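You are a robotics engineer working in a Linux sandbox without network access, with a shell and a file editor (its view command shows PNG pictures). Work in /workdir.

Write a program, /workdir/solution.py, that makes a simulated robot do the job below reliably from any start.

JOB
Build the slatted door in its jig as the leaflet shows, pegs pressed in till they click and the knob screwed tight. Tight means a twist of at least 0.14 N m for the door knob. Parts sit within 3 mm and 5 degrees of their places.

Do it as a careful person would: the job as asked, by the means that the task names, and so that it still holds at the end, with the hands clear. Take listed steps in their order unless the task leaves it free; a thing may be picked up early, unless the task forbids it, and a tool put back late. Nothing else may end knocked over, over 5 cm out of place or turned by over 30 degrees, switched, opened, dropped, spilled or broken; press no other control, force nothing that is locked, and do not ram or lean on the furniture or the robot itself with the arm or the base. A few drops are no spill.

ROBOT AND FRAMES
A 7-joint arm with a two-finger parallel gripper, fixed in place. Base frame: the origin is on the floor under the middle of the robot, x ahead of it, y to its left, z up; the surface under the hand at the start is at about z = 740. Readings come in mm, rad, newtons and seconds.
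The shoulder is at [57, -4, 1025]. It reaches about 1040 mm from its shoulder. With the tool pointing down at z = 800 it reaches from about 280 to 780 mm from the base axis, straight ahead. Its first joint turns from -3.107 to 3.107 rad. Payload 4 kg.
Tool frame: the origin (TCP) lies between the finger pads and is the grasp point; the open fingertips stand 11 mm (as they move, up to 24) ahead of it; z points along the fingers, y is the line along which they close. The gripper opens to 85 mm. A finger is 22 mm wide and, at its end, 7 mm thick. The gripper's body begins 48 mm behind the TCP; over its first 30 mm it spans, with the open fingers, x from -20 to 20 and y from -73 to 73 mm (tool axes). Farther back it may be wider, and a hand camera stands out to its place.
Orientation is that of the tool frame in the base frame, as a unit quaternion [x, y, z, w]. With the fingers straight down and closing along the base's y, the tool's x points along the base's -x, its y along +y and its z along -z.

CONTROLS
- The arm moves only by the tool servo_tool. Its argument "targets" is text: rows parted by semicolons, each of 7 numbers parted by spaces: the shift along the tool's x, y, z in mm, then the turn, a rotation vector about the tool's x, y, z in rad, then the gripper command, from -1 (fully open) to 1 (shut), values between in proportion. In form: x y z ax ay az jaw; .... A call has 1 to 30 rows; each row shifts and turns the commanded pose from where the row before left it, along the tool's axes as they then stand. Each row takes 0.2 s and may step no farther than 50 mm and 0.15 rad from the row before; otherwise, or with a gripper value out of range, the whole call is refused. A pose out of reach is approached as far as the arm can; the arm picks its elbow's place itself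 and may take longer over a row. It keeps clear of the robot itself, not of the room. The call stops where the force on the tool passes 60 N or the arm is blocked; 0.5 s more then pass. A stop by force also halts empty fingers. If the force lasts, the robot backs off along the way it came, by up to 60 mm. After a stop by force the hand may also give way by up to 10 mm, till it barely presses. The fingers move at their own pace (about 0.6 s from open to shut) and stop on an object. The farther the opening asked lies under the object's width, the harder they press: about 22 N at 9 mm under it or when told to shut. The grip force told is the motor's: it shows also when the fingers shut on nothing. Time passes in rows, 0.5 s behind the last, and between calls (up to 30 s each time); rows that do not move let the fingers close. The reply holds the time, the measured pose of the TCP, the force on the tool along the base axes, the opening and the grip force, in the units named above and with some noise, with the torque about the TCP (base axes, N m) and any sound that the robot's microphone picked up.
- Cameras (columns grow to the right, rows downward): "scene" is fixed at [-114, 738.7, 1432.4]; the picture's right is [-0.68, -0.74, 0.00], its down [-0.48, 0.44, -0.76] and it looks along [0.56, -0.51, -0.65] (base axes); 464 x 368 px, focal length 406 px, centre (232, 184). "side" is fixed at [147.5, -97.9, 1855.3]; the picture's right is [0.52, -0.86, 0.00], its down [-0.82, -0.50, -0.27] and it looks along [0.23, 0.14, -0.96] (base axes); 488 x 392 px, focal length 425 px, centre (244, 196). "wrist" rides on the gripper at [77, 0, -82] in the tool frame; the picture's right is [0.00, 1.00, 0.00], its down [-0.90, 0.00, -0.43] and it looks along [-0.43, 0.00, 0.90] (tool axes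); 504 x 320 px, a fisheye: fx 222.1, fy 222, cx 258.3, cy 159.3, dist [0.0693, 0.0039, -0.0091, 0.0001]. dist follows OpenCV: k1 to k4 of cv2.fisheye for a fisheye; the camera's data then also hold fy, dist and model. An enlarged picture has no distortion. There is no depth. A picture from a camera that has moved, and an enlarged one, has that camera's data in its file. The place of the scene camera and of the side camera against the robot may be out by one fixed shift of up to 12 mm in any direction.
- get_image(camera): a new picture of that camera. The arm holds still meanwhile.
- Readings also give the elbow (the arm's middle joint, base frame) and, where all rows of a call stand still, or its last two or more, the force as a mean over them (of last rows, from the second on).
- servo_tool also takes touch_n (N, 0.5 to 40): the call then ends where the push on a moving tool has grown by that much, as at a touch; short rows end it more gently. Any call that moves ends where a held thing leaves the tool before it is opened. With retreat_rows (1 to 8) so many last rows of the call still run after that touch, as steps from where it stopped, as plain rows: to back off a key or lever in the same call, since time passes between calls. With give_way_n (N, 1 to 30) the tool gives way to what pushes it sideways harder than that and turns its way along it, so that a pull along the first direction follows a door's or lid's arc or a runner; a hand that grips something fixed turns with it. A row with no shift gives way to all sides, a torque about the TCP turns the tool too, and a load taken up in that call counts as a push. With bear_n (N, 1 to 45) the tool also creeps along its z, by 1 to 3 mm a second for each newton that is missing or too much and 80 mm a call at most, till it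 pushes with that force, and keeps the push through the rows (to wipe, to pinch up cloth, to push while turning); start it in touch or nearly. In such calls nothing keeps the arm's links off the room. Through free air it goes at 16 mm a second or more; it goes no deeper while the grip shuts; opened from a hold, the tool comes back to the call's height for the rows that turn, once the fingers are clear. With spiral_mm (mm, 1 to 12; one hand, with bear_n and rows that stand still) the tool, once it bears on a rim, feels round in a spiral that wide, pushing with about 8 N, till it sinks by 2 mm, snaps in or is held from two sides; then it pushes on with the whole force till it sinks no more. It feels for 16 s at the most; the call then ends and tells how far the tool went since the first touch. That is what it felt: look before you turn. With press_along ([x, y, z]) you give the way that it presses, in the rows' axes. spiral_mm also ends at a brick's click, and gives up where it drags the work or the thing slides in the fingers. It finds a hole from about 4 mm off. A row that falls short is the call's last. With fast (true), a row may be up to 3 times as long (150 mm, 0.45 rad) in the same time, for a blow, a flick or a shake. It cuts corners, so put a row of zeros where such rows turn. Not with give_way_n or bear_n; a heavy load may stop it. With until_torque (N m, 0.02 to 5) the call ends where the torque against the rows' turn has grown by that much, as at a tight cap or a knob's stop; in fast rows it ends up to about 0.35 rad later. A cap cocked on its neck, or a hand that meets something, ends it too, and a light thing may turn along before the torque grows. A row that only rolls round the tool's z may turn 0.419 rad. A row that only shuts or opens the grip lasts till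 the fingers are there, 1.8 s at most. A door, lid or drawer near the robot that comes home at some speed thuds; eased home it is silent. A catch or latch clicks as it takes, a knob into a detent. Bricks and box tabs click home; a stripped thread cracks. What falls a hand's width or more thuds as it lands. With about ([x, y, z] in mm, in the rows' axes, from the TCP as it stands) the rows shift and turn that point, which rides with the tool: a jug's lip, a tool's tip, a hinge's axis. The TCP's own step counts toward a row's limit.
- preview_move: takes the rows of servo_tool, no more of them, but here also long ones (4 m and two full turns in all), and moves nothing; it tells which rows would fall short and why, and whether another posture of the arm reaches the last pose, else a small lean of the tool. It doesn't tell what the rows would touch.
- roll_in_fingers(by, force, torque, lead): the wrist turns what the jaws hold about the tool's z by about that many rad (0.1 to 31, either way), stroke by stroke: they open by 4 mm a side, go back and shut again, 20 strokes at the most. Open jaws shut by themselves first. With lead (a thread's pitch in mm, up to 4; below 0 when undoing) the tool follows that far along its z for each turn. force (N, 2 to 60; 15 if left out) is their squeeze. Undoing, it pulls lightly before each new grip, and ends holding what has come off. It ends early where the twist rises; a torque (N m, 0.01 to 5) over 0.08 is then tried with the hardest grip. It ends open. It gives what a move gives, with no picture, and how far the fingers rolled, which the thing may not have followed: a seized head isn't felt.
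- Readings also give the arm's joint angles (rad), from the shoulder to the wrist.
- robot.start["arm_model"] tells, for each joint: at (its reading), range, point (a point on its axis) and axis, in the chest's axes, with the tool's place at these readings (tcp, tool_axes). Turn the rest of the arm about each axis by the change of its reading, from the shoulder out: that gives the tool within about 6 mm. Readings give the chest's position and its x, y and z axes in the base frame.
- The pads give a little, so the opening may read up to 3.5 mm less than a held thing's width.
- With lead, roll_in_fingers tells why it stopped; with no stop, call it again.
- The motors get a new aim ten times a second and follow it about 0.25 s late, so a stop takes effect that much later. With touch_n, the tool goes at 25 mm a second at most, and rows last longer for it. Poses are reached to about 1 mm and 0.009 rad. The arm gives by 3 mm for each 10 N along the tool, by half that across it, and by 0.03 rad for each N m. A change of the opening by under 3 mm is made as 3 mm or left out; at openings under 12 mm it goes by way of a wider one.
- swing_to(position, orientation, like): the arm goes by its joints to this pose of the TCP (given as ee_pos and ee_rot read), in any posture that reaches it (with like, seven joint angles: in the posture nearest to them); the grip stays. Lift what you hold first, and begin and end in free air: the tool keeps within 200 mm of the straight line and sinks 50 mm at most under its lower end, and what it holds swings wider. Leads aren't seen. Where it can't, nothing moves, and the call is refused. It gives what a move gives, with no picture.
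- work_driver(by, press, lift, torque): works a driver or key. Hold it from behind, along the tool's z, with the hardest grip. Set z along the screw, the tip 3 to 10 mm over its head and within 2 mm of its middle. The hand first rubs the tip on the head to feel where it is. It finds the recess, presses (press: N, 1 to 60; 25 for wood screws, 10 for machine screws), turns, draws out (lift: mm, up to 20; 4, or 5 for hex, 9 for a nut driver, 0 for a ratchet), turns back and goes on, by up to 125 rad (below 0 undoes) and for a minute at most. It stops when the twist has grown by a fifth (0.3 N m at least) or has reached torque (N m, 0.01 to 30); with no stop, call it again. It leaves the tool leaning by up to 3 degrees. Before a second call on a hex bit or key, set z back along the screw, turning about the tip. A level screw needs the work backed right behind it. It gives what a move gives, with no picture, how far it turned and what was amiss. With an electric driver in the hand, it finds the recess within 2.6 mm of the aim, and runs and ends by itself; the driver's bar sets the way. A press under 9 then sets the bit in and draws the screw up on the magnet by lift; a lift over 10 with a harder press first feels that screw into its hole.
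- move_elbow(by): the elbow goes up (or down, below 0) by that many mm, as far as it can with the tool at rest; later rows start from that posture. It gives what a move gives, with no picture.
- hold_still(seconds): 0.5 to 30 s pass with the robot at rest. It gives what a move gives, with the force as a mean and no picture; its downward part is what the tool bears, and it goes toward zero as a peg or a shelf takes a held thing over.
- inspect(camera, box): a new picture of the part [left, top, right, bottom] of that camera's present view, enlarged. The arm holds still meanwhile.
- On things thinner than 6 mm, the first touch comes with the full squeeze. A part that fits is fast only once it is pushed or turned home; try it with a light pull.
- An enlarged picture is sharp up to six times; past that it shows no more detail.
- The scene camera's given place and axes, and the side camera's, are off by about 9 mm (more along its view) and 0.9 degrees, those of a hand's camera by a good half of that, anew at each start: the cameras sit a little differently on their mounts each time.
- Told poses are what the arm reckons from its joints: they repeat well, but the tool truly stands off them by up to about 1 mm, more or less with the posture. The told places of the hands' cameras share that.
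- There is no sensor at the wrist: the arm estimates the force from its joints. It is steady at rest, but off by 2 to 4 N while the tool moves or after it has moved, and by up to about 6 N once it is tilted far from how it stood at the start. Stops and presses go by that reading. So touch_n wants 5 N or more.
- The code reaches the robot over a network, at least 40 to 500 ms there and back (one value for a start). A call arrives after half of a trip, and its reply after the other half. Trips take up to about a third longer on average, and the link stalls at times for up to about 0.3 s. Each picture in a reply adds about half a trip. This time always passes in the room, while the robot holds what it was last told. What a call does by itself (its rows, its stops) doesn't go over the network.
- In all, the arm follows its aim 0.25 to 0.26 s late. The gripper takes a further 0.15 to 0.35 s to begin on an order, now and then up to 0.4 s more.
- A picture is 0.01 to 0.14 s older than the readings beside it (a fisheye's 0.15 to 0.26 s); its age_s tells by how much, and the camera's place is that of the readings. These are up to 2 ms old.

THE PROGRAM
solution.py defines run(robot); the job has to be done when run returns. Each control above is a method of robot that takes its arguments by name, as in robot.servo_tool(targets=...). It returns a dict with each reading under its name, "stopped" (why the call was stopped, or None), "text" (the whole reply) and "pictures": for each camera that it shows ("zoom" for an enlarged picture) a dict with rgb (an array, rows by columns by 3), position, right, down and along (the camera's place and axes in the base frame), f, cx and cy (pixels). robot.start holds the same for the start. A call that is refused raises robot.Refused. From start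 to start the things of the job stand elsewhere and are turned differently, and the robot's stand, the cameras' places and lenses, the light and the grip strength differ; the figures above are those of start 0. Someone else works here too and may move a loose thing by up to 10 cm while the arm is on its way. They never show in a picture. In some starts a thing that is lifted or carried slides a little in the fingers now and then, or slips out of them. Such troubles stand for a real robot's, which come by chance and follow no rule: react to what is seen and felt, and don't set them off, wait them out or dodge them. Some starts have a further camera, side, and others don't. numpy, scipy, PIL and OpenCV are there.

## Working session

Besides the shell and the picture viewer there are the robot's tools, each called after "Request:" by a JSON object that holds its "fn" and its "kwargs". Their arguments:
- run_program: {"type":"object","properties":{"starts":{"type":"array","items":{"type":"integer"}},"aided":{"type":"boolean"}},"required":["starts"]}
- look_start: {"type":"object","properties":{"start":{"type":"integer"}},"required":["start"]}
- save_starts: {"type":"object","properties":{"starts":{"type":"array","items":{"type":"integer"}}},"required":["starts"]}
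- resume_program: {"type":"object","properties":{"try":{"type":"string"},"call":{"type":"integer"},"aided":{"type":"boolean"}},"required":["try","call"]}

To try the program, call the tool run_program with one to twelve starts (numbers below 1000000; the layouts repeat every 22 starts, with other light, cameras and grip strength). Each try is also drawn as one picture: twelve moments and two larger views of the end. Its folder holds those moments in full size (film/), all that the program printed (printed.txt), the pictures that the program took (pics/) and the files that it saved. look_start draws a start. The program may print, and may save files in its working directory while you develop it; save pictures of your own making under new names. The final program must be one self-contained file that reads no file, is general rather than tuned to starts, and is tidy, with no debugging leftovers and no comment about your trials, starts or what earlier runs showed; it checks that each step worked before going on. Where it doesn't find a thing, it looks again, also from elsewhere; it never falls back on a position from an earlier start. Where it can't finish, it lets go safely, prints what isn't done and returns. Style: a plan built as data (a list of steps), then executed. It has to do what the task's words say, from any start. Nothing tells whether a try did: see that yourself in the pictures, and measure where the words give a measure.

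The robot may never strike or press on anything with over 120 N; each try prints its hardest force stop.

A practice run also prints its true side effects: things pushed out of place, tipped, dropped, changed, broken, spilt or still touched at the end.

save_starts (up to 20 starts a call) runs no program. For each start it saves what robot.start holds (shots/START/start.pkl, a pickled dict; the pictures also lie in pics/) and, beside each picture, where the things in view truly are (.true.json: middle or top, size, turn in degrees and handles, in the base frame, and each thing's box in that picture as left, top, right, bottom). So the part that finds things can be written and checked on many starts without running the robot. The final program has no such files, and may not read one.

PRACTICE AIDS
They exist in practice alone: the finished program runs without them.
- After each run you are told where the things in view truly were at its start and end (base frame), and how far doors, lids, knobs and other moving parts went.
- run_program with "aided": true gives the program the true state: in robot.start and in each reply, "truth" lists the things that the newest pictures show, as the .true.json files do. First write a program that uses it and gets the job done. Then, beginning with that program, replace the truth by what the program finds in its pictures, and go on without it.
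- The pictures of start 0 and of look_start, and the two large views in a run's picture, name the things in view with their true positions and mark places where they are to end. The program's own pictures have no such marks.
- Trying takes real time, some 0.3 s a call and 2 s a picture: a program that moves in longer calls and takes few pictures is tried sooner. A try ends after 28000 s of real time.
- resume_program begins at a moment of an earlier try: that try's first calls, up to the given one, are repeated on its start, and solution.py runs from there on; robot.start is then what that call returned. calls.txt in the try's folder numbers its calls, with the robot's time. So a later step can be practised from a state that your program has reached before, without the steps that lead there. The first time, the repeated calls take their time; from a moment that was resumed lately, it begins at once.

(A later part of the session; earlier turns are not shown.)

```bash
cd /workdir; cat dev/src/a_geom.py dev/src/b_shapes.py
```

```text
"""Builds the slatted door in its jig.

Every thing on the table has a model made of convex pieces.  The wrist camera is calibrated against
the fingers and the parts, and the models are fitted to the edges in its pictures.  The same models
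tell which grips and ways are clear.  The job itself is the list PLAN near the end of this file.
Lengths are in mm, angles in rad and forces in N.
"""
from collections import namedtuple
from functools import lru_cache
from itertools import product

import cv2
import numpy as np
from scipy.spatial import ConvexHull
from scipy.spatial.transform import Rotation

# ---------------------------------------------------------------- geometry

UP = np.array([0.0, 0.0, 1.0])
TABLE = 740.0


def unit(v):
    return v / np.maximum(np.linalg.norm(v, axis=-1, keepdims=True), 1e-9)


def dot(a, b):
    return (a * b).sum(-1)


def wrap(angle):
    return (angle + np.pi) % (2 * np.pi) - np.pi


def frame(position=(0, 0, 0), axes=np.eye(3)):
    pose = np.eye(4)
    pose[:3, :3], pose[:3, 3] = axes, position
    return pose


def shift(x=0.0, y=0.0, z=0.0):
    return frame((x, y, z))


def turn(x=0.0, y=0.0, z=0.0):
    return frame(axes=Rotation.from_rotvec([x, y, z]).as_matrix())


def inverse(pose):
    return frame(-pose[:3, :3].T @ pose[:3, 3], pose[:3, :3].T)


def carry(pose, points):
    return np.asarray(points, float) @ pose[:3, :3].T + pose[:3, 3]


def to_pose(motion):
    return shift(*motion[:3]) @ turn(*motion[3:])


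def to_motion(pose):
    return np.r_[pose[:3, 3], Rotation.from_matrix(pose[:3, :3]).as_rotvec()]


def apart(a, b):
    """The distance and the angle between two poses."""
    motion = to_motion(inverse(a) @ b)
    return np.linalg.norm(motion[:3]), np.linalg.norm(motion[3:])


def alike(a, b, distance, angle):
    return bool(np.less(apart(a, b), (distance, angle)).all())


def between(a, b, share):
    return a @ to_pose(to_motion(inverse(a) @ b) * share)


def heading(pose):
    return np.arctan2(pose[1, 0], pose[0, 0])


def flat(x, y, z, yaw):
    return shift(x, y, z) @ turn(z=yaw)


def raised(pose, by):
    return shift(z=by) @ pose


# ---------------------------------------------------------------- models of the things

# Mixes of red, green and blue in which a thing is brighter than what lies around it.
PALE, BROWN, WALNUT, DARK = (0.5, 0.5, 0), (1.3, -0.9, 0), (1.2, -1.2, 0), (-0.35, -0.45, -0.2)
ANY_TONE = None


def box(xs, ys, zs):
    return np.array(list(product(xs, ys, zs)), float)


def lathe(profile, at=(0, 0, 0), sides=24):
    """A solid round the z axis, from pairs of height and radius."""
    angles = np.arange(sides) * 2 * np.pi / sides
    return np.array([(r * np.cos(a), r * np.sin(a), z) for z, r in profile for a in angles]) + at


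def dome(z, radius, height):
    return [(z + height * (1 - share ** 2), radius * share) for share in (1, 0.85, 0.68, 0.5, 0.3, 0.1)]


class Shape:
    """Convex pieces, with samples along their edges; plain pieces only hide and obstruct."""

    def __init__(self, pieces, plain=(), holes=(), tone=PALE, spacing=3.0, rest=np.eye(4)):
        self.pieces, self.plain, self.holes, self.tone, self.rest = pieces, plain, holes, tone, rest
        hulls = [ConvexHull(piece) for piece in (*pieces, *plain)]
        planes = [np.unique(hull.equations.round(5), axis=0) for hull in hulls]
        self.planes = np.vstack(planes)
        self.firsts = np.cumsum([0] + [len(p) for p in planes[:-1]])
        self.corners = np.vstack([hull.points[hull.vertices] for hull in hulls])
        self.low, self.high = self.corners.min(0), self.corners.max(0)
        self.middle, self.radius = (self.low + self.high) / 2, np.linalg.norm(self.high - self.low) / 2
        edges = [self.open_edges(hull, spacing) for hull in hulls]
        outline = np.vstack(edges)[:, 0]
        cell = np.where(np.linalg.norm(outline, axis=1, keepdims=True) < 60, 4, 12)
        self.outline = outline[np.unique(np.c_[outline // cell, cell], axis=0, return_index=True)[1]]
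        self.edges = np.vstack(edges[:len(pieces)] + [self.rim(*hole) for hole in holes])

    def open_edges(self, hull, spacing):
        """Rows of point, direction and the two face normals, where no other piece covers the edge."""
        rows = []
        for i, k in product(range(len(hull.simplices)), range(3)):
            j = hull.neighbors[i, k]
            first, second = hull.equations[[i, j], :3]
            if j > i and first @ second < 0.9999:
                a, b = hull.points[np.delete(hull.simplices[i], k)]
                count = max(1, round(np.linalg.norm(b - a) / spacing))
                rows += [(a + (b - a) * (n + 0.5) / count, unit(b - a), first, second) for n in range(count)]
        rows = np.array(rows)
        points, _, first, second = rows.transpose(1, 0, 2)
        for face, other in ((first, second), (second, first)):
            rows[self.gap(points + 0.1 * face - 0.2 * self.outward(face, other)) < 0, 1] = 0
        return rows[rows[:, 1].any(1)]

    @staticmethod
    def rim(x, y, z, radius):
        """The edge between a hole's chamfer and its bore."""
        angles = np.arange(20) * np.pi / 10
        out = np.c_[np.cos(angles), np.sin(angles), 0 * angles]
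        return np.stack([(x, y, z - 1.2) + radius * out, np.cross(UP, out), unit(UP - 0.5 * out), -out], 1)

    @staticmethod
    def outward(face, other):
        """The direction in a face that leads out over its edge with the other face."""
        return unit(other - dot(face, other)[:, None] * face)

    def gap(self, points):
        """How far the points lie outside the shape, at the least."""
        heights = points @ self.planes[:, :3].T + self.planes[:, 3]
        return np.maximum.reduceat(heights, self.firsts, axis=-1).min(-1)

    def hides(self, eye, points):
        start = self.planes[:, :3] @ eye + self.planes[:, 3]
        rise = (points - eye) @ self.planes[:, :3].T + 1e-9
        meet = -start / rise
        enter = np.maximum.reduceat(np.where(rise < 0, meet, 0), self.firsts, axis=1)
        leave = np.minimum.reduceat(np.where(rise > 0, meet, 1), self.firsts, axis=1)
        return ((enter > 0) & (enter < np.minimum(leave, 1))).any(1)


# The door's frame has x along the stiles, y from the knob side to the hinge side and z up from the jig's floor.
THICKNESS = 30.0
STILE_Y, NARROW_X, WIDE_X = 87.0, -121.0, 116.0
MIDDLE_X, SLAT_PITCH, SLAT_Z, SLANT = -5.0, 26.15, 17.5, np.radians(50)
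PIN_X, PIN_Y, STUD_Y = 66.0, 10.0, -12.0
JIG_FLOOR, FENCE, RACK_FLOOR = 12.0, 10.0, 8.0
PEG_TOP = 6.6


def stile_shape(side):
    """A stile with its grooves toward side * y."""
    def groove(k, z):
        return MIDDLE_X + k * SLAT_PITCH + (z - SLAT_Z) / np.tan(SLANT)

    half = 3.5 / np.sin(SLANT)
    teeth = [np.array([(x, side * y, z) for y in (14, 22) for z in (7, THICKNESS)
                       for x in (groove(k, z) + half if k > -4 else -101, groove(k + 1, z) - half if k < 3 else 91)])
             for k in range(-4, 4)]
    body = [box((-101, 91), (-22 * side, 14 * side), (7, THICKNESS)), box((-101, 91), (-22, 22), (0, 7)),
            box((-141, -101), (-22, 22), (0, 15)), box((91, 141), (-22, 22), (0, 15))]
    metal = [lathe(((30, 2.6), (39, 2.6)), (MIDDLE_X + x, side * PIN_Y, 0), 6) for x in (-PIN_X, PIN_X)]
    if side > 0:
        metal.append(lathe(((30, 3.2), (41, 3.2)), (MIDDLE_X, STUD_Y, 0), 6))
    else:
        metal += [box(xs, (22, 28), (14, 33)) for xs in ((-85, -45), (44, 84))]
    return Shape(body + teeth, metal, [(x, 0, 15, 5.2) for x in (NARROW_X, WIDE_X)])


def rail_shape(width):
    ys = (-width / 2, width / 2)
    return Shape([box((-109, 109), ys, (15, THICKNESS)), box((-64.7, 64.7), ys, (0, 15))],
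                 holes=[(x, 0, THICKNESS, 5.2) for x in (-STILE_Y, STILE_Y)])


def jig_shape():
    fences = [box((142 * s, 158.4 * s), (-130, 130), (0, FENCE)) for s in (-1, 1)]
    fences += [box((-142, 142), (110 * s, 130 * s), (0, FENCE)) for s in (-1, 1)]
    board = box((-158.4, 158.4), (-130, 130), (-JIG_FLOOR, 0))
    return Shape(fences, [board], tone=BROWN, spacing=4.0, rest=shift(z=JIG_FLOOR))


def joined(places):
    """One shape from several, each at its place."""
    return Shape([carry(pose, piece) for shape, pose in places.items() for piece in shape.pieces],
                 [carry(pose, piece) for shape, pose in places.items() for piece in shape.plain])


@lru_cache(maxsize=None)
def hand_shape(opening):
    """The gripper in the tool's frame, its bulky parts with a margin; the pads' facings are matched."""
    inner, tip = opening / 2, tip_length(opening)
    outline = ((11, 37.5), (11, 6), (10.2, 3.4), (8.2, 1.2), (5.5, 0.5))
    facings, links = [], []
    for s in (-1, 1):
        facings.append(np.vstack([box((-x, x), (s * inner, s * (inner + 1.4)), (tip - back,)) for x, back in outline]))
        links.append(np.vstack([box((-x, x), (s * (inner + 1.6), s * (inner + 7)), (tip - back,)) for x, back in outline]))
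        links.append(np.vstack([box((-7.5, 7.5), (s * (inner + 7), s * (inner + out)), (tip - back,))
                                for back, out in ((6, 9), (10, 13), (34, 15))]))
        links.append(np.vstack([box((-14, 14), (s * (inner + 5), s * (inner + 20)), (tip - 34,)),
                                box((-19.5, 19.5), (s * (inner + 1), s * (inner + 34)), (tip - 48,)),
                                box((-19.5, 19.5), (s * 10, s * max(66, inner + 31)), (-60, -85))]))
    palm = [box((-20, 20), (-40, 40), (-48, -80)), lathe(((-68, 42), (-150, 46)), sides=12)]
    wrist = lathe(((-150, 52), (-360, 56)), sides=12)
    fittings = [carry(shift(83, 0, -94) @ turn(y=-0.44), box(*[(-19, 19)] * 3)), box((35, 80), (-14, 14), (-98, -138)),
                box((35, 84), (-52, 52), (-138, -188)), box((-62, -35), (-26, 26), (-112, -160))]
    return Shape(facings, links + palm + [wrist] + fittings, tone=DARK, spacing=1.5)


def tip_length(opening):
    """How far the fingertips stand ahead of the tool's origin."""
    return np.sqrt(57.5 ** 2 - (opening / 2 - 5.6) ** 2) - 33.0


KNOB_STILE, HINGE_STILE = stile_shape(1), stile_shape(-1)
NARROW_RAIL, WIDE_RAIL = rail_shape(40), rail_shape(50)
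SLAT = Shape([box((-72.5, 72.5), (-3, 3), (-14, 14))], spacing=2.0, rest=shift(z=RACK_FLOOR + 14))
STRIP = Shape([box((-95, 95), (-12, 12), (0, 10))], holes=[(x, 0, 10, 2.8) for x in (-PIN_X, PIN_X)])
# A peg's origin is the middle of its head's round wall, and its z runs from the tip to the head.
PEG = Shape([lathe(((-4, 8.8), (4, 8.8), (PEG_TOP, 5.7))), lathe(((-29.6, 3), (-26.3, 5), (-4, 5)))],
            tone=WALNUT, spacing=1.5, rest=shift(z=9.35) @ turn(y=np.radians(-80.3)))
KNOB = Shape([lathe(((0, 9.3), (15, 9.3))), lathe([(15, 16), *dome(24, 16, 4)])], tone=WALNUT, spacing=1.5)
BLOCK = Shape([box((-46.5, 46.5), (-41, 41), (0, 20))], holes=[(x, y, 20, 5.2) for x in (-24, 24) for y in (-22, 22)])
RACK = Shape([box((-122, 122), (-41, 41), (0, 18))], tone=BROWN)
LEAFLET = Shape([np.array([(x, y, z) for x in (-211, 211) for y, z in ((0, 0), (151, 260), (195, 0))])], spacing=8.0)
JIG = jig_shape()
FRAME_PLACES = {KNOB_STILE: shift(y=-STILE_Y), HINGE_STILE: shift(y=STILE_Y),
                NARROW_RAIL: flat(NARROW_X, 0, 0, np.pi / 2), WIDE_RAIL: flat(WIDE_X, 0, 0, -np.pi / 2)}
FRAME = joined(FRAME_PLACES)


class Body:
    """A thing and its pose; while it is held, that is its pose in the tool's frame."""

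    def __init__(self, shape, pose, play=(20, 20, 0.5, 0.002, 0.002, 0.2), held=False):
        self.shape, self.pose, self.tone = shape, pose, shape.tone
        self.play, self.held, self.built, self.width = play, held, False, None

    def at(self, tool):
        return tool @ self.pose if self.held else self.pose

    @property
    def centre(self):
        return carry(self.pose, self.shape.middle)
```

```bash
cd /workdir; cat dev/src/g_grips.py dev/src/h_job.py
```

```text
# ---------------------------------------------------------------- grips and ways in

# width: between the pads; top: the height over its foot up to which a part is held; bites: how much of that the
# pads may cover; offsets: of the grip along the part; spins: turns about its z that leave the part the same;
# way: its way in, as height over the seat, shift along x and y and pitch, so that it meets one edge after another;
# shorts: heights over the seat at which it may be let go; caught: the height under which the seat has hold of it;
# guard: the force that ends the way.
Handling = namedtuple("Handling", "width top bites offsets spins way shorts caught guard")
HALF_TURNS, ANY_TURN = (0, np.pi), np.arange(12) * np.pi / 6


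def stile_handling(inward):
    way = [(34, 0, 0, 0), (18, -1.5, 2 * inward, 0.025), (10.5, -1.5, 2 * inward, 0.025), (10.5, 1.2, 2 * inward, 0.025),
           (6.5, 1.0, 2 * inward, 0), (5, 0, 0, 0)]
    return Handling(44, 30, (15,), (-2, -20, 18), (0,), way, (0,), 4, 20)


def rail_handling(width):
    way = [(48, 0, 0, 0), (23, -1.5, 1.5, 0.04), (15, -1.5, 1.5, 0.04), (15, 1.2, 1.5, 0.04), (12.3, 1.0, 1.5, 0),
           (12.3, 0, -0.2, 0)]
    return Handling(width, 30, (15,), (0, -22, 22), HALF_TURNS, way, (0,), 4, 20)


SLAT_WAY = [(58, 0, 0, 0), (48, 0, 1, 0.06), (42, 0, 1, 0.06), (40, -1.3, 1, 0.06), (33.5, -1.3, 1, 0.06),
            (32.5, 1.0, 1, 0.06), (26, 1.0, 1, 0.025), (24.5, 0.3, 0.7, 0)]
HANDLING = {
    KNOB_STILE: stile_handling(1),
    HINGE_STILE: stile_handling(-1),
    NARROW_RAIL: rail_handling(40),
    WIDE_RAIL: rail_handling(50),
    PEG: Handling(17.6, 13.8, (12,), (0,), ANY_TURN, [(42, 0, 0, 0), (30, 0, 0, 0)], (12, 15), 19.5, 10),
    SLAT: Handling(6, 28, (11, 8), (0, -15, 15), HALF_TURNS, SLAT_WAY, (3, 7, 11, 15, 19, 23.5), 27, 15),
    STRIP: Handling(24, 10, (8,), (0, -22, 22, -40, 40), HALF_TURNS, [(28, 0, 0, 0), (13, 0, 0, 0)], (0,), 6, 10),
    KNOB: Handling(32, 24, (9,), (0,), ANY_TURN, [(28, 0, 0, 0), (15, 0, 0, 0)], (3,), 10, 6),
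}
LOOK_HEIGHT, RELEASE = 55.0, 4.0
LEANS = np.arange(-6, 7) * 0.16
Choice = namedtuple("Choice", "merit tool width spare spin short")


def lead(shape, short, x=0.0, y=0.0, pitch=0.0):
    """A point of a part's way in, as its pose in the frame of its seat."""
    return shift(x, y, short + shape.low[2]) @ turn(y=pitch) @ shift(z=-shape.low[2])


def pinch(point, yaw, lean, width, bite):
    """The tool's pose that has the pads' lowest corner at the point's level and their touching part over it."""
    axes = (turn(z=yaw) @ turn(y=lean) @ DOWN)[:3, :3]
    pad = box(np.linspace(-11, 11, 12), (0,), tip_length(width) - np.arange(36)) @ axes.T
    lowest = pad[:, 2].min()
    touching = pad[pad[:, 2] < lowest + bite].mean(0)
    return frame(point - np.r_[touching[:2], lowest], axes)


def grips(body):
    """Ways to take the body from where it lies: their cost, the tool's pose and the width between the pads."""
    how = HANDLING[body.shape]
    along = body.pose[:3, 2 if body.shape is PEG else 0]
    yaws = np.arctan2(along[1], along[0]) + np.array(ANY_TURN if body.shape is KNOB else HALF_TURNS)
    top = carry(body.pose, body.shape.corners)[:, 2].min() + how.top
    for yaw, offset, bite, lean in product(yaws, how.offsets, how.bites, LEANS):
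        tool = pinch(np.r_[(body.pose[:3, 3] + offset * along)[:2], top - bite], yaw, lean, how.width, bite)
        slant = np.arccos(-tool[:3, 2] @ along)
        if body.shape is not PEG:
            yield 4 * abs(lean) + abs(offset) / 25 + 0.4 * (how.bites[0] - bite), tool, how.width
        elif slant < 0.97:
            yield 4 * abs(slant - 0.65), tool, how.width


def rough_grips(body):
    """Like grips, but from any side: good enough to move a small part to a better spot."""
    corners = carry(body.pose, body.shape.corners)
    middle = carry(body.pose, (0, 0, body.shape.corners[:, 2].mean() / 2))
    for yaw, offset, lean in product(heading(body.pose) + np.arange(24) * np.pi / 12, (0, -6, 6), LEANS):
        axes = turn(z=yaw)[:3, :3]
        across = (corners - middle) @ axes[:, 1]
        point = middle + axes @ (offset, (across.min() + across.max()) / 2, 0)
        tool = pinch(np.r_[point[:2], corners[:, 2].min() + 1.8], yaw, lean, np.ptp(across), 12)
        yield 2 * abs(lean) + abs(offset) / 4 + 2 * abs(np.sin(2 * (yaw - heading(body.pose)))), tool, np.ptp(across)


def choose(body, seat, things, near=None):
    """The best grip on the body with which it can be put on the seat (if one is given), or None."""
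    how, others = HANDLING[body.shape], [thing for thing in things if thing is not body]
    picks = []
    options = rough_grips(body) if body.shape is PEG and seat is None else grips(body)
    for cost, tool, width in sorted(options, key=lambda option: option[0]):
        way = [raised(tool, height) for height in (0, 10, 25, LOOK_HEIGHT)]
        ease = min(leeway(way[0]), leeway(way[-1]))
        if ease > 0 and (seat is not None or len(picks) < 30):
            gap, spare = max((min(clearance(way, width + 2 * spare, others, enough=5), spare,
                                  5 * clearance(way[:1], width + 2 * spare, [body], enough=5)), spare) for spare in (4, 7))
            if gap > 0.7:
                loyal = 2 * (near is not None and alike(near, tool, 12, 0.12))
                picks.append(Choice(min(gap, 3) + spare / 10 + 5 * min(ease, 0.3) - cost + loyal, tool, width, spare, 0, 0))
    picks.sort(key=lambda pick: -pick.merit)
    if seat is None:
        return picks[0] if picks else None
    best = None
    for pick, spin in product(picks, how.spins):
        if best and pick.merit + 4.5 <= best.merit:
            break
        merit, short = placing(body.shape, inverse(body.pose @ turn(z=spin)) @ pick.tool, seat, others)
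        if short is not None and (best is None or pick.merit + merit > best.merit):
            best = pick._replace(merit=pick.merit + merit, spin=spin, short=short)
    return best


def placing(shape, hold, seat, others):
    """The merit (4.5 at most) of putting a part on the seat with the tool at hold in its frame, and where to let go."""
    how = HANDLING[shape]
    ease = min(leeway(seat @ lead(shape, by) @ hold) for by in (how.shorts[0], how.way[0][0]))
    if ease > 0 and (shape is not KNOB or hold[2, 2] < -0.999):
        for number, short in enumerate(how.shorts):
            way = [seat @ lead(shape, by) @ hold for by in (short, short + 8, how.way[0][0])]
            gap = min(clearance(way, how.width + 2 * RELEASE, others, enough=4), clearance(way[:1], how.width, others, enough=4))
            if gap > 1.0:
                return min(gap, 3) / 2 + 7.5 * min(ease, 0.4) - 0.3 * number, short
    return 0.0, None


# ---------------------------------------------------------------- the job

NUDGES = [(0, 0), (0, 0), (1, 0.7), (-1, -0.7)]
ATTEMPTS = 6


class Builder:
    """Carries out the steps of the plan."""

    def __init__(self, robot):
        self.robot, self.arm = robot, Arm(robot)
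        self.bench = Bench(robot, self.arm)
        self.vacated, self.taken_at, self.short = [], None, 0.0

    def seat(self, step):
        return self.bench.all(step.base, built=True)[0].pose @ step.place

    # -- taking a part

    def fetch(self, step):
        """Takes a part for the step, first turning it round on a free spot if it lies awkwardly."""
        bench, seat = self.bench, self.seat(step)
        if not bench.all(step.shape, built=False):
            bench.search(self.arm.pose[:3, 3])
        loose = sorted(bench.all(step.shape, built=False), key=lambda body: np.hypot(*body.centre[:2]))
        for target in (seat, None):
            for body in loose:
                choice = choose(body, target, bench.standing)
                if choice:
                    self.pick(body, target, choice)
                    if target is None:
                        self.restage(seat)
                        self.fetch(step)
                    return
        raise Trouble("no such part can be reached" if loose else "no such part is to be seen")

    def pick(self, body, seat, choice):
        bench, arm, how = self.bench, self.arm, HANDLING[body.shape]
        arm.set_jaw(max(60, how.width + 20))
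        for _ in range(3):
            hover = raised(choice.tool, LOOK_HEIGHT)
            bench.travel(hover)
            if not bench.spot(body):
                bench.things.remove(body)
                bench.search(body.centre)
                raise Trouble("the part was not where it had been")
            choice = choose(body, seat, bench.standing, choice.tool)
            if choice is None:
                raise Trouble("the part has shifted out of reach")
            if alike(raised(choice.tool, LOOK_HEIGHT), hover, 20, 0.2):
                break
        log("choice", "%.1f" % choice.merit, np.array(choice[2:]), "stance", stance(choice.tool), "q", posture(choice.tool))
        tool = bench.drift @ choice.tool
        arm.set_jaw(choice.width + 2 * choice.spare)
        arm.move(straight(arm.aim, raised(tool, how.bites[0] + 12), 14) + [raised(tool, how.bites[0] + 12)] * 2)
        if not arm.feel(tool, 5, 10):
            raise Trouble("the fingers met something")
        arm.grip(0)
        log("gripped", arm.opening, "err", mo(inverse(tool) @ arm.pose), arm.force)
        if not (holds(arm.opening, how.width) if seat is not None else arm.opening > 3):
            raise Trouble("the fingers did not close on the part")
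        if body.shape in FRAME_PLACES:
            self.vacated += list(carry(body.pose, [(x, 0, 0) for x in (-70, 0, 70)]))
        self.taken_at, self.short = choice.tool, choice.short
        body.pose = inverse(choice.tool) @ body.pose @ turn(z=choice.spin)
        body.held, body.width, bench.load = True, how.width if seat is not None else arm.opening, body
        arm.line(raised(arm.aim, LOOK_HEIGHT), 12)

    def restage(self, seat):
        """Lays the held part on a spot that the frame's parts have left, turned so that it can be taken for the seat."""
        bench, body = self.bench, self.bench.load
        lying = self.taken_at @ body.pose
        lying = shift(*-lying[:2, 3], TABLE - carry(lying, body.shape.corners)[:, 2].min()) @ lying
        options = []
        for point, yaw in product(self.vacated, np.arange(8) * np.pi / 4):
            trial = Body(body.shape, flat(*point[:2], 0, yaw) @ lying)
            tool = trial.pose @ inverse(body.pose)
            if min(leeway(tool), leeway(raised(tool, LOOK_HEIGHT))) > 0.1:
                room = clearance([raised(tool, 15)], body.width + 14, bench.standing, body, enough=60)
                if not any(overlap(trial, thing) for thing in bench.standing):
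                    options.append((abs(stance(tool)[0] - 450) - 10 * room, trial, tool))
        for _, trial, tool in sorted(options, key=lambda option: option[0])[:32]:
            choice = choose(trial, seat, bench.standing)
            log("stage", trial.centre, choice and choice.merit)
            if choice and choice.merit > 9:
                return self.set_down(tool)
        raise Trouble("there is no spot to turn the part on")

    def set_down(self, tool):
        self.bench.travel(raised(tool, 30))
        self.arm.feel(raised(tool, -1.5), 3, 6)
        self.let_go(UP)

    # -- putting it in

    def let_go(self, way_out):
        """Opens the fingers and draws them back; the part is taken to stay where it is."""
        bench, arm, body = self.bench, self.arm, self.bench.load
        arm.grip(body.width + 2 * RELEASE)
        body.pose, body.held, bench.load = inverse(bench.drift) @ arm.pose @ body.pose, False, None
        arm.line(frame(45 * way_out) @ arm.aim, 12)

    def load_view(self):
        body = self.bench.load
        return self.bench.close_up(carry(self.arm.pose, body.centre), 90) if body.tone == WALNUT else self.bench.picture()

    def insert(self, step):
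        """Leads the held part into its seat, as far as the fingers can go with it."""
        bench, arm, body, how = self.bench, self.arm, self.bench.load, HANDLING[step.shape]
        for nudge in NUDGES:
            bench.travel(self.seat(step) @ lead(body.shape, *how.way[0]) @ inverse(body.pose))
            view = self.load_view()
            bench.gauge_load(view)
            bench.gauge_door(bench.picture() if body.tone == WALNUT else view)
            seat, hold = bench.drift @ self.seat(step), inverse(body.pose)
            way = [seat @ shift(*nudge) @ lead(body.shape, *point) @ hold for point in how.way[1:]]
            way.append(seat @ lead(body.shape, self.short or -2) @ hold)
            arm.line(way[0], 8)
            arm.follow([pose for a, b in zip(way, way[1:]) for pose in straight(a, b, 1.8)], touch_n=how.guard)
            log("down", arm.force, mo(inverse(seat) @ arm.pose @ body.pose), arm.stopped and arm.stopped[:60])
            if not holds(arm.opening, body.width):
                raise Trouble("the part slipped out of the fingers")
            bench.gauge_load(self.load_view())
            corners = body.shape.corners
            proud = (carry(inverse(seat) @ arm.pose @ body.pose, corners) - corners)[:, 2].max()
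            log("proud %.1f" % proud, "short", self.short)
            if proud < how.caught:
                return seat
            arm.line(frame((how.way[0][0] - (inverse(seat) @ arm.pose @ body.pose)[2, 3]) * seat[:3, 2]) @ arm.aim, 8)
        raise Trouble("the part does not go in")

    def misfit(self, step, body):
        """Looks at a part that was let go; returns how far its corners lie off their seat."""
        bench = self.bench
        self.arm.grip(40 if body.shape is SLAT else WIDE_OPEN)
        view = bench.picture()
        bench.gauge_door(view)
        others, rated = [thing for thing in bench.things if thing is not body], []
        for pose in (self.seat(step), body.pose):
            trial = Body(body.shape, pose, FREE)
            fit([view], [trial], others, (3, 1.5, 0.8))
            rated.append((view.agreement(trial, others)[0], trial.pose))
            log("check", view.n, "%.2f/%d" % view.agreement(trial, others), mo(inverse(self.seat(step)) @ trial.pose))
        share, body.pose = max(rated, key=lambda pair: pair[0])
        corners = body.shape.corners
        return np.linalg.norm(carry(body.pose, corners) - carry(self.seat(step), corners), axis=1).max()

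    def press(self, step, offset, force):
        """Presses down with the shut fingertips on a point of the seat; returns how far above it they stopped."""
        bench, arm = self.bench, self.arm
        point, others = carry(self.seat(step), offset), [thing for thing in bench.standing if thing.shape is not step.shape]
        tools = [frame(point + tip_length(0) * UP, (turn(z=yaw) @ DOWN)[:3, :3]) for yaw in ANY_TURN]
        tool = max(tools, key=lambda tool: min(leeway(tool), 0.5) - 0.2 * apart(tool, arm.aim)[1]
                   + clearance([raised(tool, by) for by in (3, 15, 40)], 0, others, enough=10) / 10)
        arm.set_jaw(0)
        bench.travel(raised(tool, 35))
        bench.gauge_door(bench.picture())
        tool = bench.drift @ frame(carry(self.seat(step), offset) - point) @ tool
        arm.feel(raised(tool, -0.3 * force - 4), 2.0, force)
        height = arm.pose[2, 3] - tool[2, 3]
        log("press", arm.force, (arm.pose - tool)[:3, 3], arm.stopped and arm.stopped[:40])
        arm.line(raised(tool, 35), 12)
        return height

    # -- the kinds of step

    def bring_in(self, step):
        if not self.bench.load:
            self.fetch(step)
        return self.bench.load, self.insert(step)

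    def accept(self, step, body):
        misfit = self.misfit(step, body)
        log("misfit %.1f" % misfit)
        body.built, body.play = True, SEATED

    def lay(self, step):
        body, seat = self.bring_in(step)
        self.let_go(seat[:3, 2])
        self.accept(step, body)

    def pin(self, step):
        body, seat = self.bring_in(step)
        self.let_go(seat[:3, 2])
        self.misfit(step, body)
        for x in (-PIN_X, PIN_X):
            self.press(step, (x, 0, 10), 30)
        self.accept(step, body)

    def drive(self, step):
        body, seat = self.bring_in(step)
        self.let_go(seat[:3, 2])
        self.press(step, (0, 0, PEG_TOP), 36)
        body.pose = self.seat(step)
        self.accept(step, body)

    def screw(self, step):
        body, seat = self.bring_in(step)
        for _ in range(4):
            self.arm.read(self.robot.roll_in_fingers(by=31, lead=1, torque=0.25))
            log("roll", mo(inverse(seat) @ self.arm.pose @ body.pose), self.arm.text.replace("\n", " | "))
            if "twist" in self.arm.text:
                break
        self.arm.aim = self.arm.pose
        self.let_go(seat[:3, 2])
        self.accept(step, body)

    def join(self, step):
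        self.bench.join_frame()

    def recover(self):
        """Brings the hand back into free air, and forgets a part that it no longer holds."""
        bench, arm = self.bench, self.arm
        arm.follow([arm.aim] * 2)
        lost = bench.load and not holds(arm.opening, bench.load.width)
        if lost:
            bench.things.remove(bench.load)
            bench.load = None
        elif not bench.load:
            arm.grip(min(arm.opening + 8, WIDE_OPEN))
        arm.line(raised(arm.aim, max(0.0, TABLE + 120 - arm.pose[2, 3])), 10)
        if lost:
            bench.search(arm.pose[:3, 3])

    def carry_out(self, step):
        for _ in range(ATTEMPTS):
            try:
                return step.action(self, step)
            except Trouble as trouble:
                print(f"{step.name}: {trouble}")
                self.recover()
        raise Trouble("it did not work in several attempts")


def holds(opening, width):
    return -3.8 < opening - width < 1.5


def slat_place(k):
    return shift(MIDDLE_X + k * SLAT_PITCH, 0, SLAT_Z) @ turn(y=np.pi / 2 - SLANT) @ turn(z=-np.pi / 2)


# Each part goes to a place in the frame of its base; the place's z is the way by which it comes in.
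Step = namedtuple("Step", "name action shape base place")
PLAN = [
    Step("the knob stile", Builder.lay, KNOB_STILE, JIG, FRAME_PLACES[KNOB_STILE]),
    Step("the hinge stile", Builder.lay, HINGE_STILE, JIG, FRAME_PLACES[HINGE_STILE]),
    Step("the narrow rail", Builder.lay, NARROW_RAIL, JIG, FRAME_PLACES[NARROW_RAIL]),
    Step("the wide rail", Builder.lay, WIDE_RAIL, JIG, FRAME_PLACES[WIDE_RAIL]),
    *[Step(f"peg {n}", Builder.drive, PEG, rail, shift(x, 0, THICKNESS + 4))
      for n, (rail, x) in enumerate(product((NARROW_RAIL, WIDE_RAIL), (-STILE_Y, STILE_Y)), 1)],
    Step("the frame", Builder.join, FRAME, JIG, np.eye(4)),
    *[Step(f"slat {k + 4}", Builder.lay, SLAT, FRAME, slat_place(k)) for k in range(-3, 4)],
    Step("the hinge side's cover strip", Builder.pin, STRIP, FRAME, shift(MIDDLE_X, STILE_Y - PIN_Y, THICKNESS)),
    Step("the knob side's cover strip", Builder.pin, STRIP, FRAME, shift(MIDDLE_X, PIN_Y - STILE_Y, THICKNESS)),
    Step("the knob", Builder.screw, KNOB, FRAME, shift(MIDDLE_X, STUD_Y - STILE_Y, THICKNESS)),
]
```

```bash
cd /workdir; cat dev/src/c_vision.py dev/src/d_find.py
```

```text
# ---------------------------------------------------------------- fitting models to pictures

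Samples = namedtuple("Samples", "points along outward weight")


class Lens:
    """Where the wrist camera sits on the tool."""

    def __init__(self, mount):
        self.mount = mount


class View:
    """An undistorted picture of the wrist camera, with the tool's pose and the hand that it shows."""

    def __init__(self, picture, tool, hand, lens):
        self.told, self.tool, self.hand, self.lens = tool, tool, hand, lens
        self.focal, self.centre = picture["f"], np.array([picture["cx"], picture["cy"]]) - 0.5
        self.rgb = np.asarray(picture["rgb"], np.float32)
        self.size = np.array(self.rgb.shape[1::-1])
        self.slopes = {}

    @property
    def camera(self):
        return self.tool @ self.lens.mount

    def pixels(self, points):
        seen = carry(inverse(self.camera), points)
        return seen[..., :2] / np.maximum(seen[..., 2:], 1.0) * self.focal + self.centre

    def inside(self, pixels):
        return ((pixels > 3) & (pixels < self.size - 4)).all(-1)

    def on_level(self, pixels, z):
        """Where the rays through the pixels meet the level z."""
        rays = np.c_[(pixels - self.centre) / self.focal, np.ones(len(pixels))] @ self.camera[:3, :3].T
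        return self.camera[:3, 3] + rays * (z - self.camera[2, 3]) / np.minimum(rays[:, 2:], -1e-3)

    def toned(self, tone):
        return self.rgb @ np.float32(tone)

    def fall(self, tone, blur, pixels, normals):
        """How steeply the picture darkens along the normals, less what it changes across them."""
        if tone is ANY_TONE:
            return np.max([self.fall(mix, blur, pixels, way * normals) for mix in (WALNUT, DARK) for way in (-1, 1)], 0)
        if (tone, blur) not in self.slopes:
            smooth = cv2.GaussianBlur(self.toned(tone), (0, 0), blur)
            self.slopes[tone, blur] = np.dstack([cv2.Scharr(smooth, -1, *d) for d in ((1, 0), (0, 1))]) / 32
        slope = cv2.remap(self.slopes[tone, blur], pixels.astype(np.float32), None, cv2.INTER_LINEAR)
        return -dot(slope, normals) - 0.7 * abs(slope[..., 0] * normals[..., 1] - slope[..., 1] * normals[..., 0])

    def edges(self, pose, samples):
        """For each sample: its place, the edge's normal in space and in the picture, and pixels to the mm."""
        points = carry(pose, samples.points)
        camera = self.camera
        rays = points - camera[:3, 3]
        across = unit(np.cross(rays, samples.along @ pose[:3, :3].T))
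        across *= np.sign(dot(across, samples.outward @ pose[:3, :3].T))[..., None]
        normals = across @ camera[:3, :2]
        scale = self.focal / np.maximum(rays @ camera[:3, 2] * np.linalg.norm(normals, axis=-1), 1.0)
        return points, across, unit(normals), scale

    def visible(self, body, others):
        """The samples of the body's edges that this picture should show."""
        pose, eye = body.at(self.tool), self.camera[:3, 3]
        points, along, first, second = body.shape.edges.transpose(1, 0, 2)
        up, world = pose[2, :3], carry(pose, points)
        back = unit(carry(inverse(pose), eye) - points)
        front = np.array([dot(first, back), dot(second, back)]) > 0
        swap = np.where(front.all(0), (second - first) @ up > 0, front[1])[:, None]
        face, other = np.where(swap, second, first), np.where(swap, first, second)
        crease = front.all(0) & ((face - other) @ up > 0.6) & (body.tone == PALE)
        keep = (crease | (front[0] != front[1])) & self.inside(self.pixels(world))
        keep &= (dot(face, back) > 0.15) | (dot(face, other) > 0.6)
        keep &= abs(dot(along, back)) < 0.97
        if not body.held:
            keep &= (world[:, 2] > carry(pose, body.shape.corners)[:, 2].min() + 2.5) | (face @ up > 0.4)
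        outward = Shape.outward(face, other)
        outward = np.where((dot(face, other) > 0.6)[:, None], face, outward)
        probes = carry(pose, points + 1.6 * face + 0.3 * outward)
        for thing in {body, self.hand, *others}:
            local = inverse(thing.at(self.tool))
            near = keep & self.passes(eye, probes, carry(thing.at(self.tool), thing.shape.middle), thing.shape.radius)
            keep[near] = ~thing.shape.hides(carry(local, eye), carry(local, probes[near]))
        if body.shape.tone == WALNUT:
            beyond = (points + 0.5 * outward - 60 * back)[keep]
            keep[keep] = ~body.shape.hides(carry(inverse(pose), eye), beyond)
        weight = np.where(crease, 0.5, 1.0) * np.where((face @ up > 0.5) | (body.tone != PALE), 1.0, 0.5)
        return Samples(points[keep], along[keep], outward[keep], weight[keep])

    @staticmethod
    def passes(eye, points, middle, radius):
        return np.linalg.norm(np.cross(unit(points - eye), middle - eye), axis=1) < radius

    def match(self, body, samples, reach):
        """How many mm outside each sample the picture's edge lies, and how clear that edge is (0 to 1)."""
        points, _, normals, scale = self.edges(body.at(self.tool), samples)
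        span = np.clip(reach * scale, 2.0, 45.0)[:, None]
        steps = np.arange(-np.ceil(span.max()) - 1, np.ceil(span.max()) + 2)
        lines = self.pixels(points)[:, None] + steps[:, None] * normals[:, None]
        fall = self.fall(body.tone, 0.8 if body.tone == PALE else 1.2, lines, normals[:, None])
        before, here, after = fall[:, :-2], fall[:, 1:-1], fall[:, 2:]
        steps = steps[1:-1]
        merit = np.sqrt(here.clip(0)) * np.exp(-0.7 * (steps / span) ** 2)
        merit *= (here >= before) & (here > after) & (abs(steps) <= span)
        best = np.arange(len(points)), merit.argmax(1)
        fine = 0.5 * (after - before)[best] / np.maximum((2 * here - before - after)[best], 1e-6)
        clear = np.where(merit[best] > 0, (here[best] - 1.5) / 6, 0).clip(0, 1)
        return (steps[best[1]] + fine.clip(-0.5, 0.5)) / scale, clear

    def agreement(self, body, others, within=0.8):
        """The share of the body's visible edges that the picture bears out, and the number of samples."""
        samples = self.visible(body, others)
        if len(samples.points) < 8:
            return 0.0, 0
        offset, clear = self.match(body, samples, within * 1.5)
        _, _, normals, scale = self.edges(body.at(self.tool), samples)
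        good = (abs(offset) < np.maximum(within, 1.2 / scale)) * np.minimum(1, 2 * clear)
        sector = np.round(np.arctan2(*(normals @ self.bearing(body)).T) * 2 / np.pi) % 4
        weight = samples.weight / np.sqrt([(sector == s).sum() for s in sector])
        return good @ weight / weight.sum(), len(good)

    def bearing(self, body):
        """Axes in the picture along and across the body."""
        pose = body.at(self.tool)
        x, y = unit(np.diff(self.pixels(carry(pose, [(0, 0, 0), (1, 0, 0)])), axis=0))[0]
        return np.array([[x, -y], [y, x]])


def fit(views, bodies, others=(), reaches=(6, 3, 1.5, 0.8), calibrate=False):
    """Moves the bodies, each within its play, until their edges lie on those in the views.

    In each view the tool may stand a little off its told pose, and with calibrate the
    camera's place on the tool is found as well.
    """
    lens = views[0].lens
    plays = [body.play for body in bodies]
    plays += [(0.6,) * 3 + (0.0015,) * 3 for _ in views]
    plays += [(6.0,) * 3 + (0.015,) * 3 if calibrate else (1e-6,) * 6]
    stiffness = np.r_[np.ravel(plays), [0.3] * len(views)] ** -2.0
    moved = np.zeros(len(stiffness))
    biases = slice(6 * len(plays), None)
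    for view in views:
        view.tool = view.told
    for reach in reaches:
        pairs = [(v, b, view.visible(body, [*bodies, *others]))
                 for v, view in enumerate(views) for b, body in enumerate(bodies)]
        for _ in range(3):
            normal, pull = np.diag(stiffness), -stiffness * moved
            for v, b, samples in pairs:
                if len(samples.points) < 4:
                    continue
                view, body = views[v], bodies[b]
                pose = body.at(view.tool)
                offset, clear = view.match(body, samples, reach)
                points, across, _, scale = view.edges(pose, samples)
                offset -= moved[biases][v] / scale
                weight = clear * samples.weight / (1 + (offset / np.maximum(reach / 3, 0.7 / scale)) ** 2) ** 2
                weight /= (0.8 / scale) ** 2 + 0.3 ** 2
                pivot = frame(pose[:3, 3], view.tool[:3, :3] if body.held else np.eye(3))
                movers = [(b, pivot, 1), (len(bodies) + v, view.tool, body.held - 1), (len(plays) - 1, view.camera, -1)]
                rows = np.hstack([sign * np.c_[across @ axes[:3, :3], np.cross(points - axes[:3, 3], across) @ axes[:3, :3]]
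                                  for _, axes, sign in movers] + [1 / scale[:, None]])
                columns = [6 * m + i for m, _, _ in movers for i in range(6)] + [biases.start + v]
                normal[np.ix_(columns, columns)] += rows.T @ (rows * weight[:, None])
                pull[columns] += rows.T @ (weight * offset)
            step = np.linalg.solve(normal, pull)
            moved += step
            motions = step[:biases.start].reshape(-1, 6)
            for body, motion in zip(bodies, motions):
                body.pose = frame(body.pose[:3, 3] + motion[:3], turn(*motion[3:])[:3, :3] @ body.pose[:3, :3])
            for view, motion in zip(views, motions[len(bodies):]):
                view.tool = view.tool @ to_pose(motion)
            lens.mount = lens.mount @ to_pose(motions[-1])


# ---------------------------------------------------------------- finding things anew


def upper_samples(shape, rest, count=90):
    """Samples round the faces that look up when the shape rests so."""
    points, along, first, second = shape.edges.transpose(1, 0, 2)
    swap = ((second - first) @ rest[2, :3] > 0)[:, None]
    face, other = np.where(swap, second, first), np.where(swap, first, second)
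    keep = (face @ rest[2, :3] > 0.4) & (other @ rest[2, :3] < 0.3)
    lengthwise = abs(along @ rest[0, :3]) > 0.99
    for kind in (lengthwise, ~lengthwise):
        members = np.flatnonzero(keep & kind)
        keep[members] = np.arange(len(members)) % max(1, round(2 * len(members) / count)) == 0
    return Samples(points[keep], along[keep], Shape.outward(face, other)[keep], np.ones(keep.sum()))


def guesses_from_lines(view, shape, rest):
    """Poses in which a long upper edge of the shape lies on a straight edge of the picture."""
    grey = (view.toned(shape.tone) + 60 * (shape.tone != PALE)).clip(0, 255).astype(np.uint8)
    lines = cv2.createLineSegmentDetector().detect(grey)[0]
    samples = upper_samples(shape, rest)
    points, outward = carry(rest, samples.points), samples.outward @ rest[:3, :3].T
    length = np.ptp(carry(rest, shape.corners)[:, 0])
    guesses = []
    for side in (-1, 1):
        edge = points[np.argmax(side * points[:, 1] + 100 * side * outward[:, 1])]
        for line in [] if lines is None else lines.reshape(-1, 2, 2):
            a, b = view.on_level(line, TABLE + edge[2])
            span = np.linalg.norm(b - a)
            if not 0.14 * length < span < length + 12 or np.linalg.norm(line[1] - line[0]) < 12 or np.hypot(*a[:2]) > 1150:
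                continue
            way = np.arctan2(*(b - a)[1::-1]) + np.pi * (side > 0)
            pose = flat(*(a + b)[:2] / 2, TABLE, way) @ shift(y=-edge[1]) @ rest
            slides = np.arange(-8 - (length - span) / 2, 8 + (length - span) / 2, 2.5)
            places, _, normals, _ = view.edges(pose, samples._replace(points=samples.points + slides[:, None, None] * rest[0, :3]))
            pixels = view.pixels(places)
            seen = (view.fall(shape.tone, 1.5, pixels, normals) / 6).clip(-0.3, 1)
            score = np.where(view.inside(pixels), seen, 0.1).mean(1)
            guesses.append((score.max(), pose @ frame(slides[score.argmax()] * rest[0, :3])))
    poses = []
    for score, pose in sorted(guesses, key=lambda guess: -guess[0]):
        if score > 0.3 and not any(alike(pose, other, 4, 0.1) for other in poses):
            poses.append(pose)
    return poses[:24 if shape is SLAT else 6]


def guesses_from_spots(view, shape, rest, known):
    """Poses that put the shape on a small walnut-coloured spot which no known thing accounts for."""
    red, green, _ = cv2.GaussianBlur(view.rgb, (0, 0), 1.0).transpose(2, 0, 1)
    mask = ((red > 1.22 * green) & (red > green + 8)).astype(np.uint8)
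    for body in known:
        corners = carry(body.at(view.tool), body.shape.corners)
        if (carry(inverse(view.camera), corners)[:, 2] > 10).all():
            cv2.fillConvexPoly(mask, cv2.convexHull(view.pixels(corners).astype(np.int32)), 0)
    mask = cv2.morphologyEx(mask, cv2.MORPH_OPEN, np.ones((3, 3), np.uint8))
    _, _, stats, middles = cv2.connectedComponentsWithStats(mask)
    middle = carry(rest, shape.corners.mean(0) / 2 + shape.middle / 2)
    poses = []
    for area, place in zip(stats[1:, cv2.CC_STAT_AREA], view.on_level(middles[1:], TABLE + middle[2])):
        size = area * (carry(inverse(view.camera), place)[2] / view.focal) ** 2
        if 0.15 < size / shape.radius ** 2 < 3.5 and np.hypot(*place[:2]) < 1150:
            yaws = np.arange(12) * np.pi / 6 if abs(rest[2, 2]) < 0.9 else [0]
            poses += [flat(*place[:2], TABLE, yaw) @ shift(-middle[0], -middle[1]) @ rest for yaw in yaws]
    return poses


def standing(views, body, others, within):
    """How well the views bear out the whole body, from 0 to 1."""
    shares, counts = np.array([view.agreement(body, others, within) for view in views]).T
    whole = 0.1 * len(body.shape.edges) if body.shape.tone == WALNUT else 0.25 * len(body.shape.edges)
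    return shares @ counts / max(counts.sum(), 1) * min(1.0, counts.max() / min(whole, 150)) ** 0.5


def overlap(a, b):
    if np.linalg.norm(a.centre - b.centre) > a.shape.radius + b.shape.radius:
        return False
    if {a.shape, b.shape} == {SLAT, RACK}:
        return False
    inner = [(p.shape.outline + 0.3 * (p.shape.middle - p.shape.outline), p, q) for p, q in ((a, b), (b, a))]
    return any((q.shape.gap(carry(inverse(q.pose) @ p.pose, points)) < -1).any() for points, p, q in inner)


def find(views, wanted, known, within=1.0, least=0.6):
    """New bodies for the wanted shapes (a list, with repeats), best matches first."""
    rated = []
    for shape, view in product(dict.fromkeys(wanted), views):
        rest = shape.rest
        spots = shape.tone == WALNUT
        for pose in guesses_from_spots(view, shape, rest, known) if spots else guesses_from_lines(view, shape, rest):
            body = Body(shape, pose)
            if any(overlap(body, other) for other in known):
                continue
            fit([view], [body], known, (5, 2.5) if spots else (4,))
            tried = any(other.shape is shape and alike(other.pose, body.pose, 2, 0.1) for _, other in rated)
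            if not tried and view.agreement(body, known, 1.5 * within)[0] > least - 0.1:
                fit(views, [body], known, (3 * within, 1.5 * within))
                rated.append((standing(views, body, known, within), body))
    found, wanted = [], list(wanted)
    for score, body in sorted(rated, key=lambda pair: -pair[0]):
        if score > least and body.shape in wanted and not any(overlap(body, other) for other in found):
            log("found", NAMES[body.shape], "%.2f" % score, pp(body.pose))
            found.append(body)
            wanted.remove(body.shape)
    return found
```

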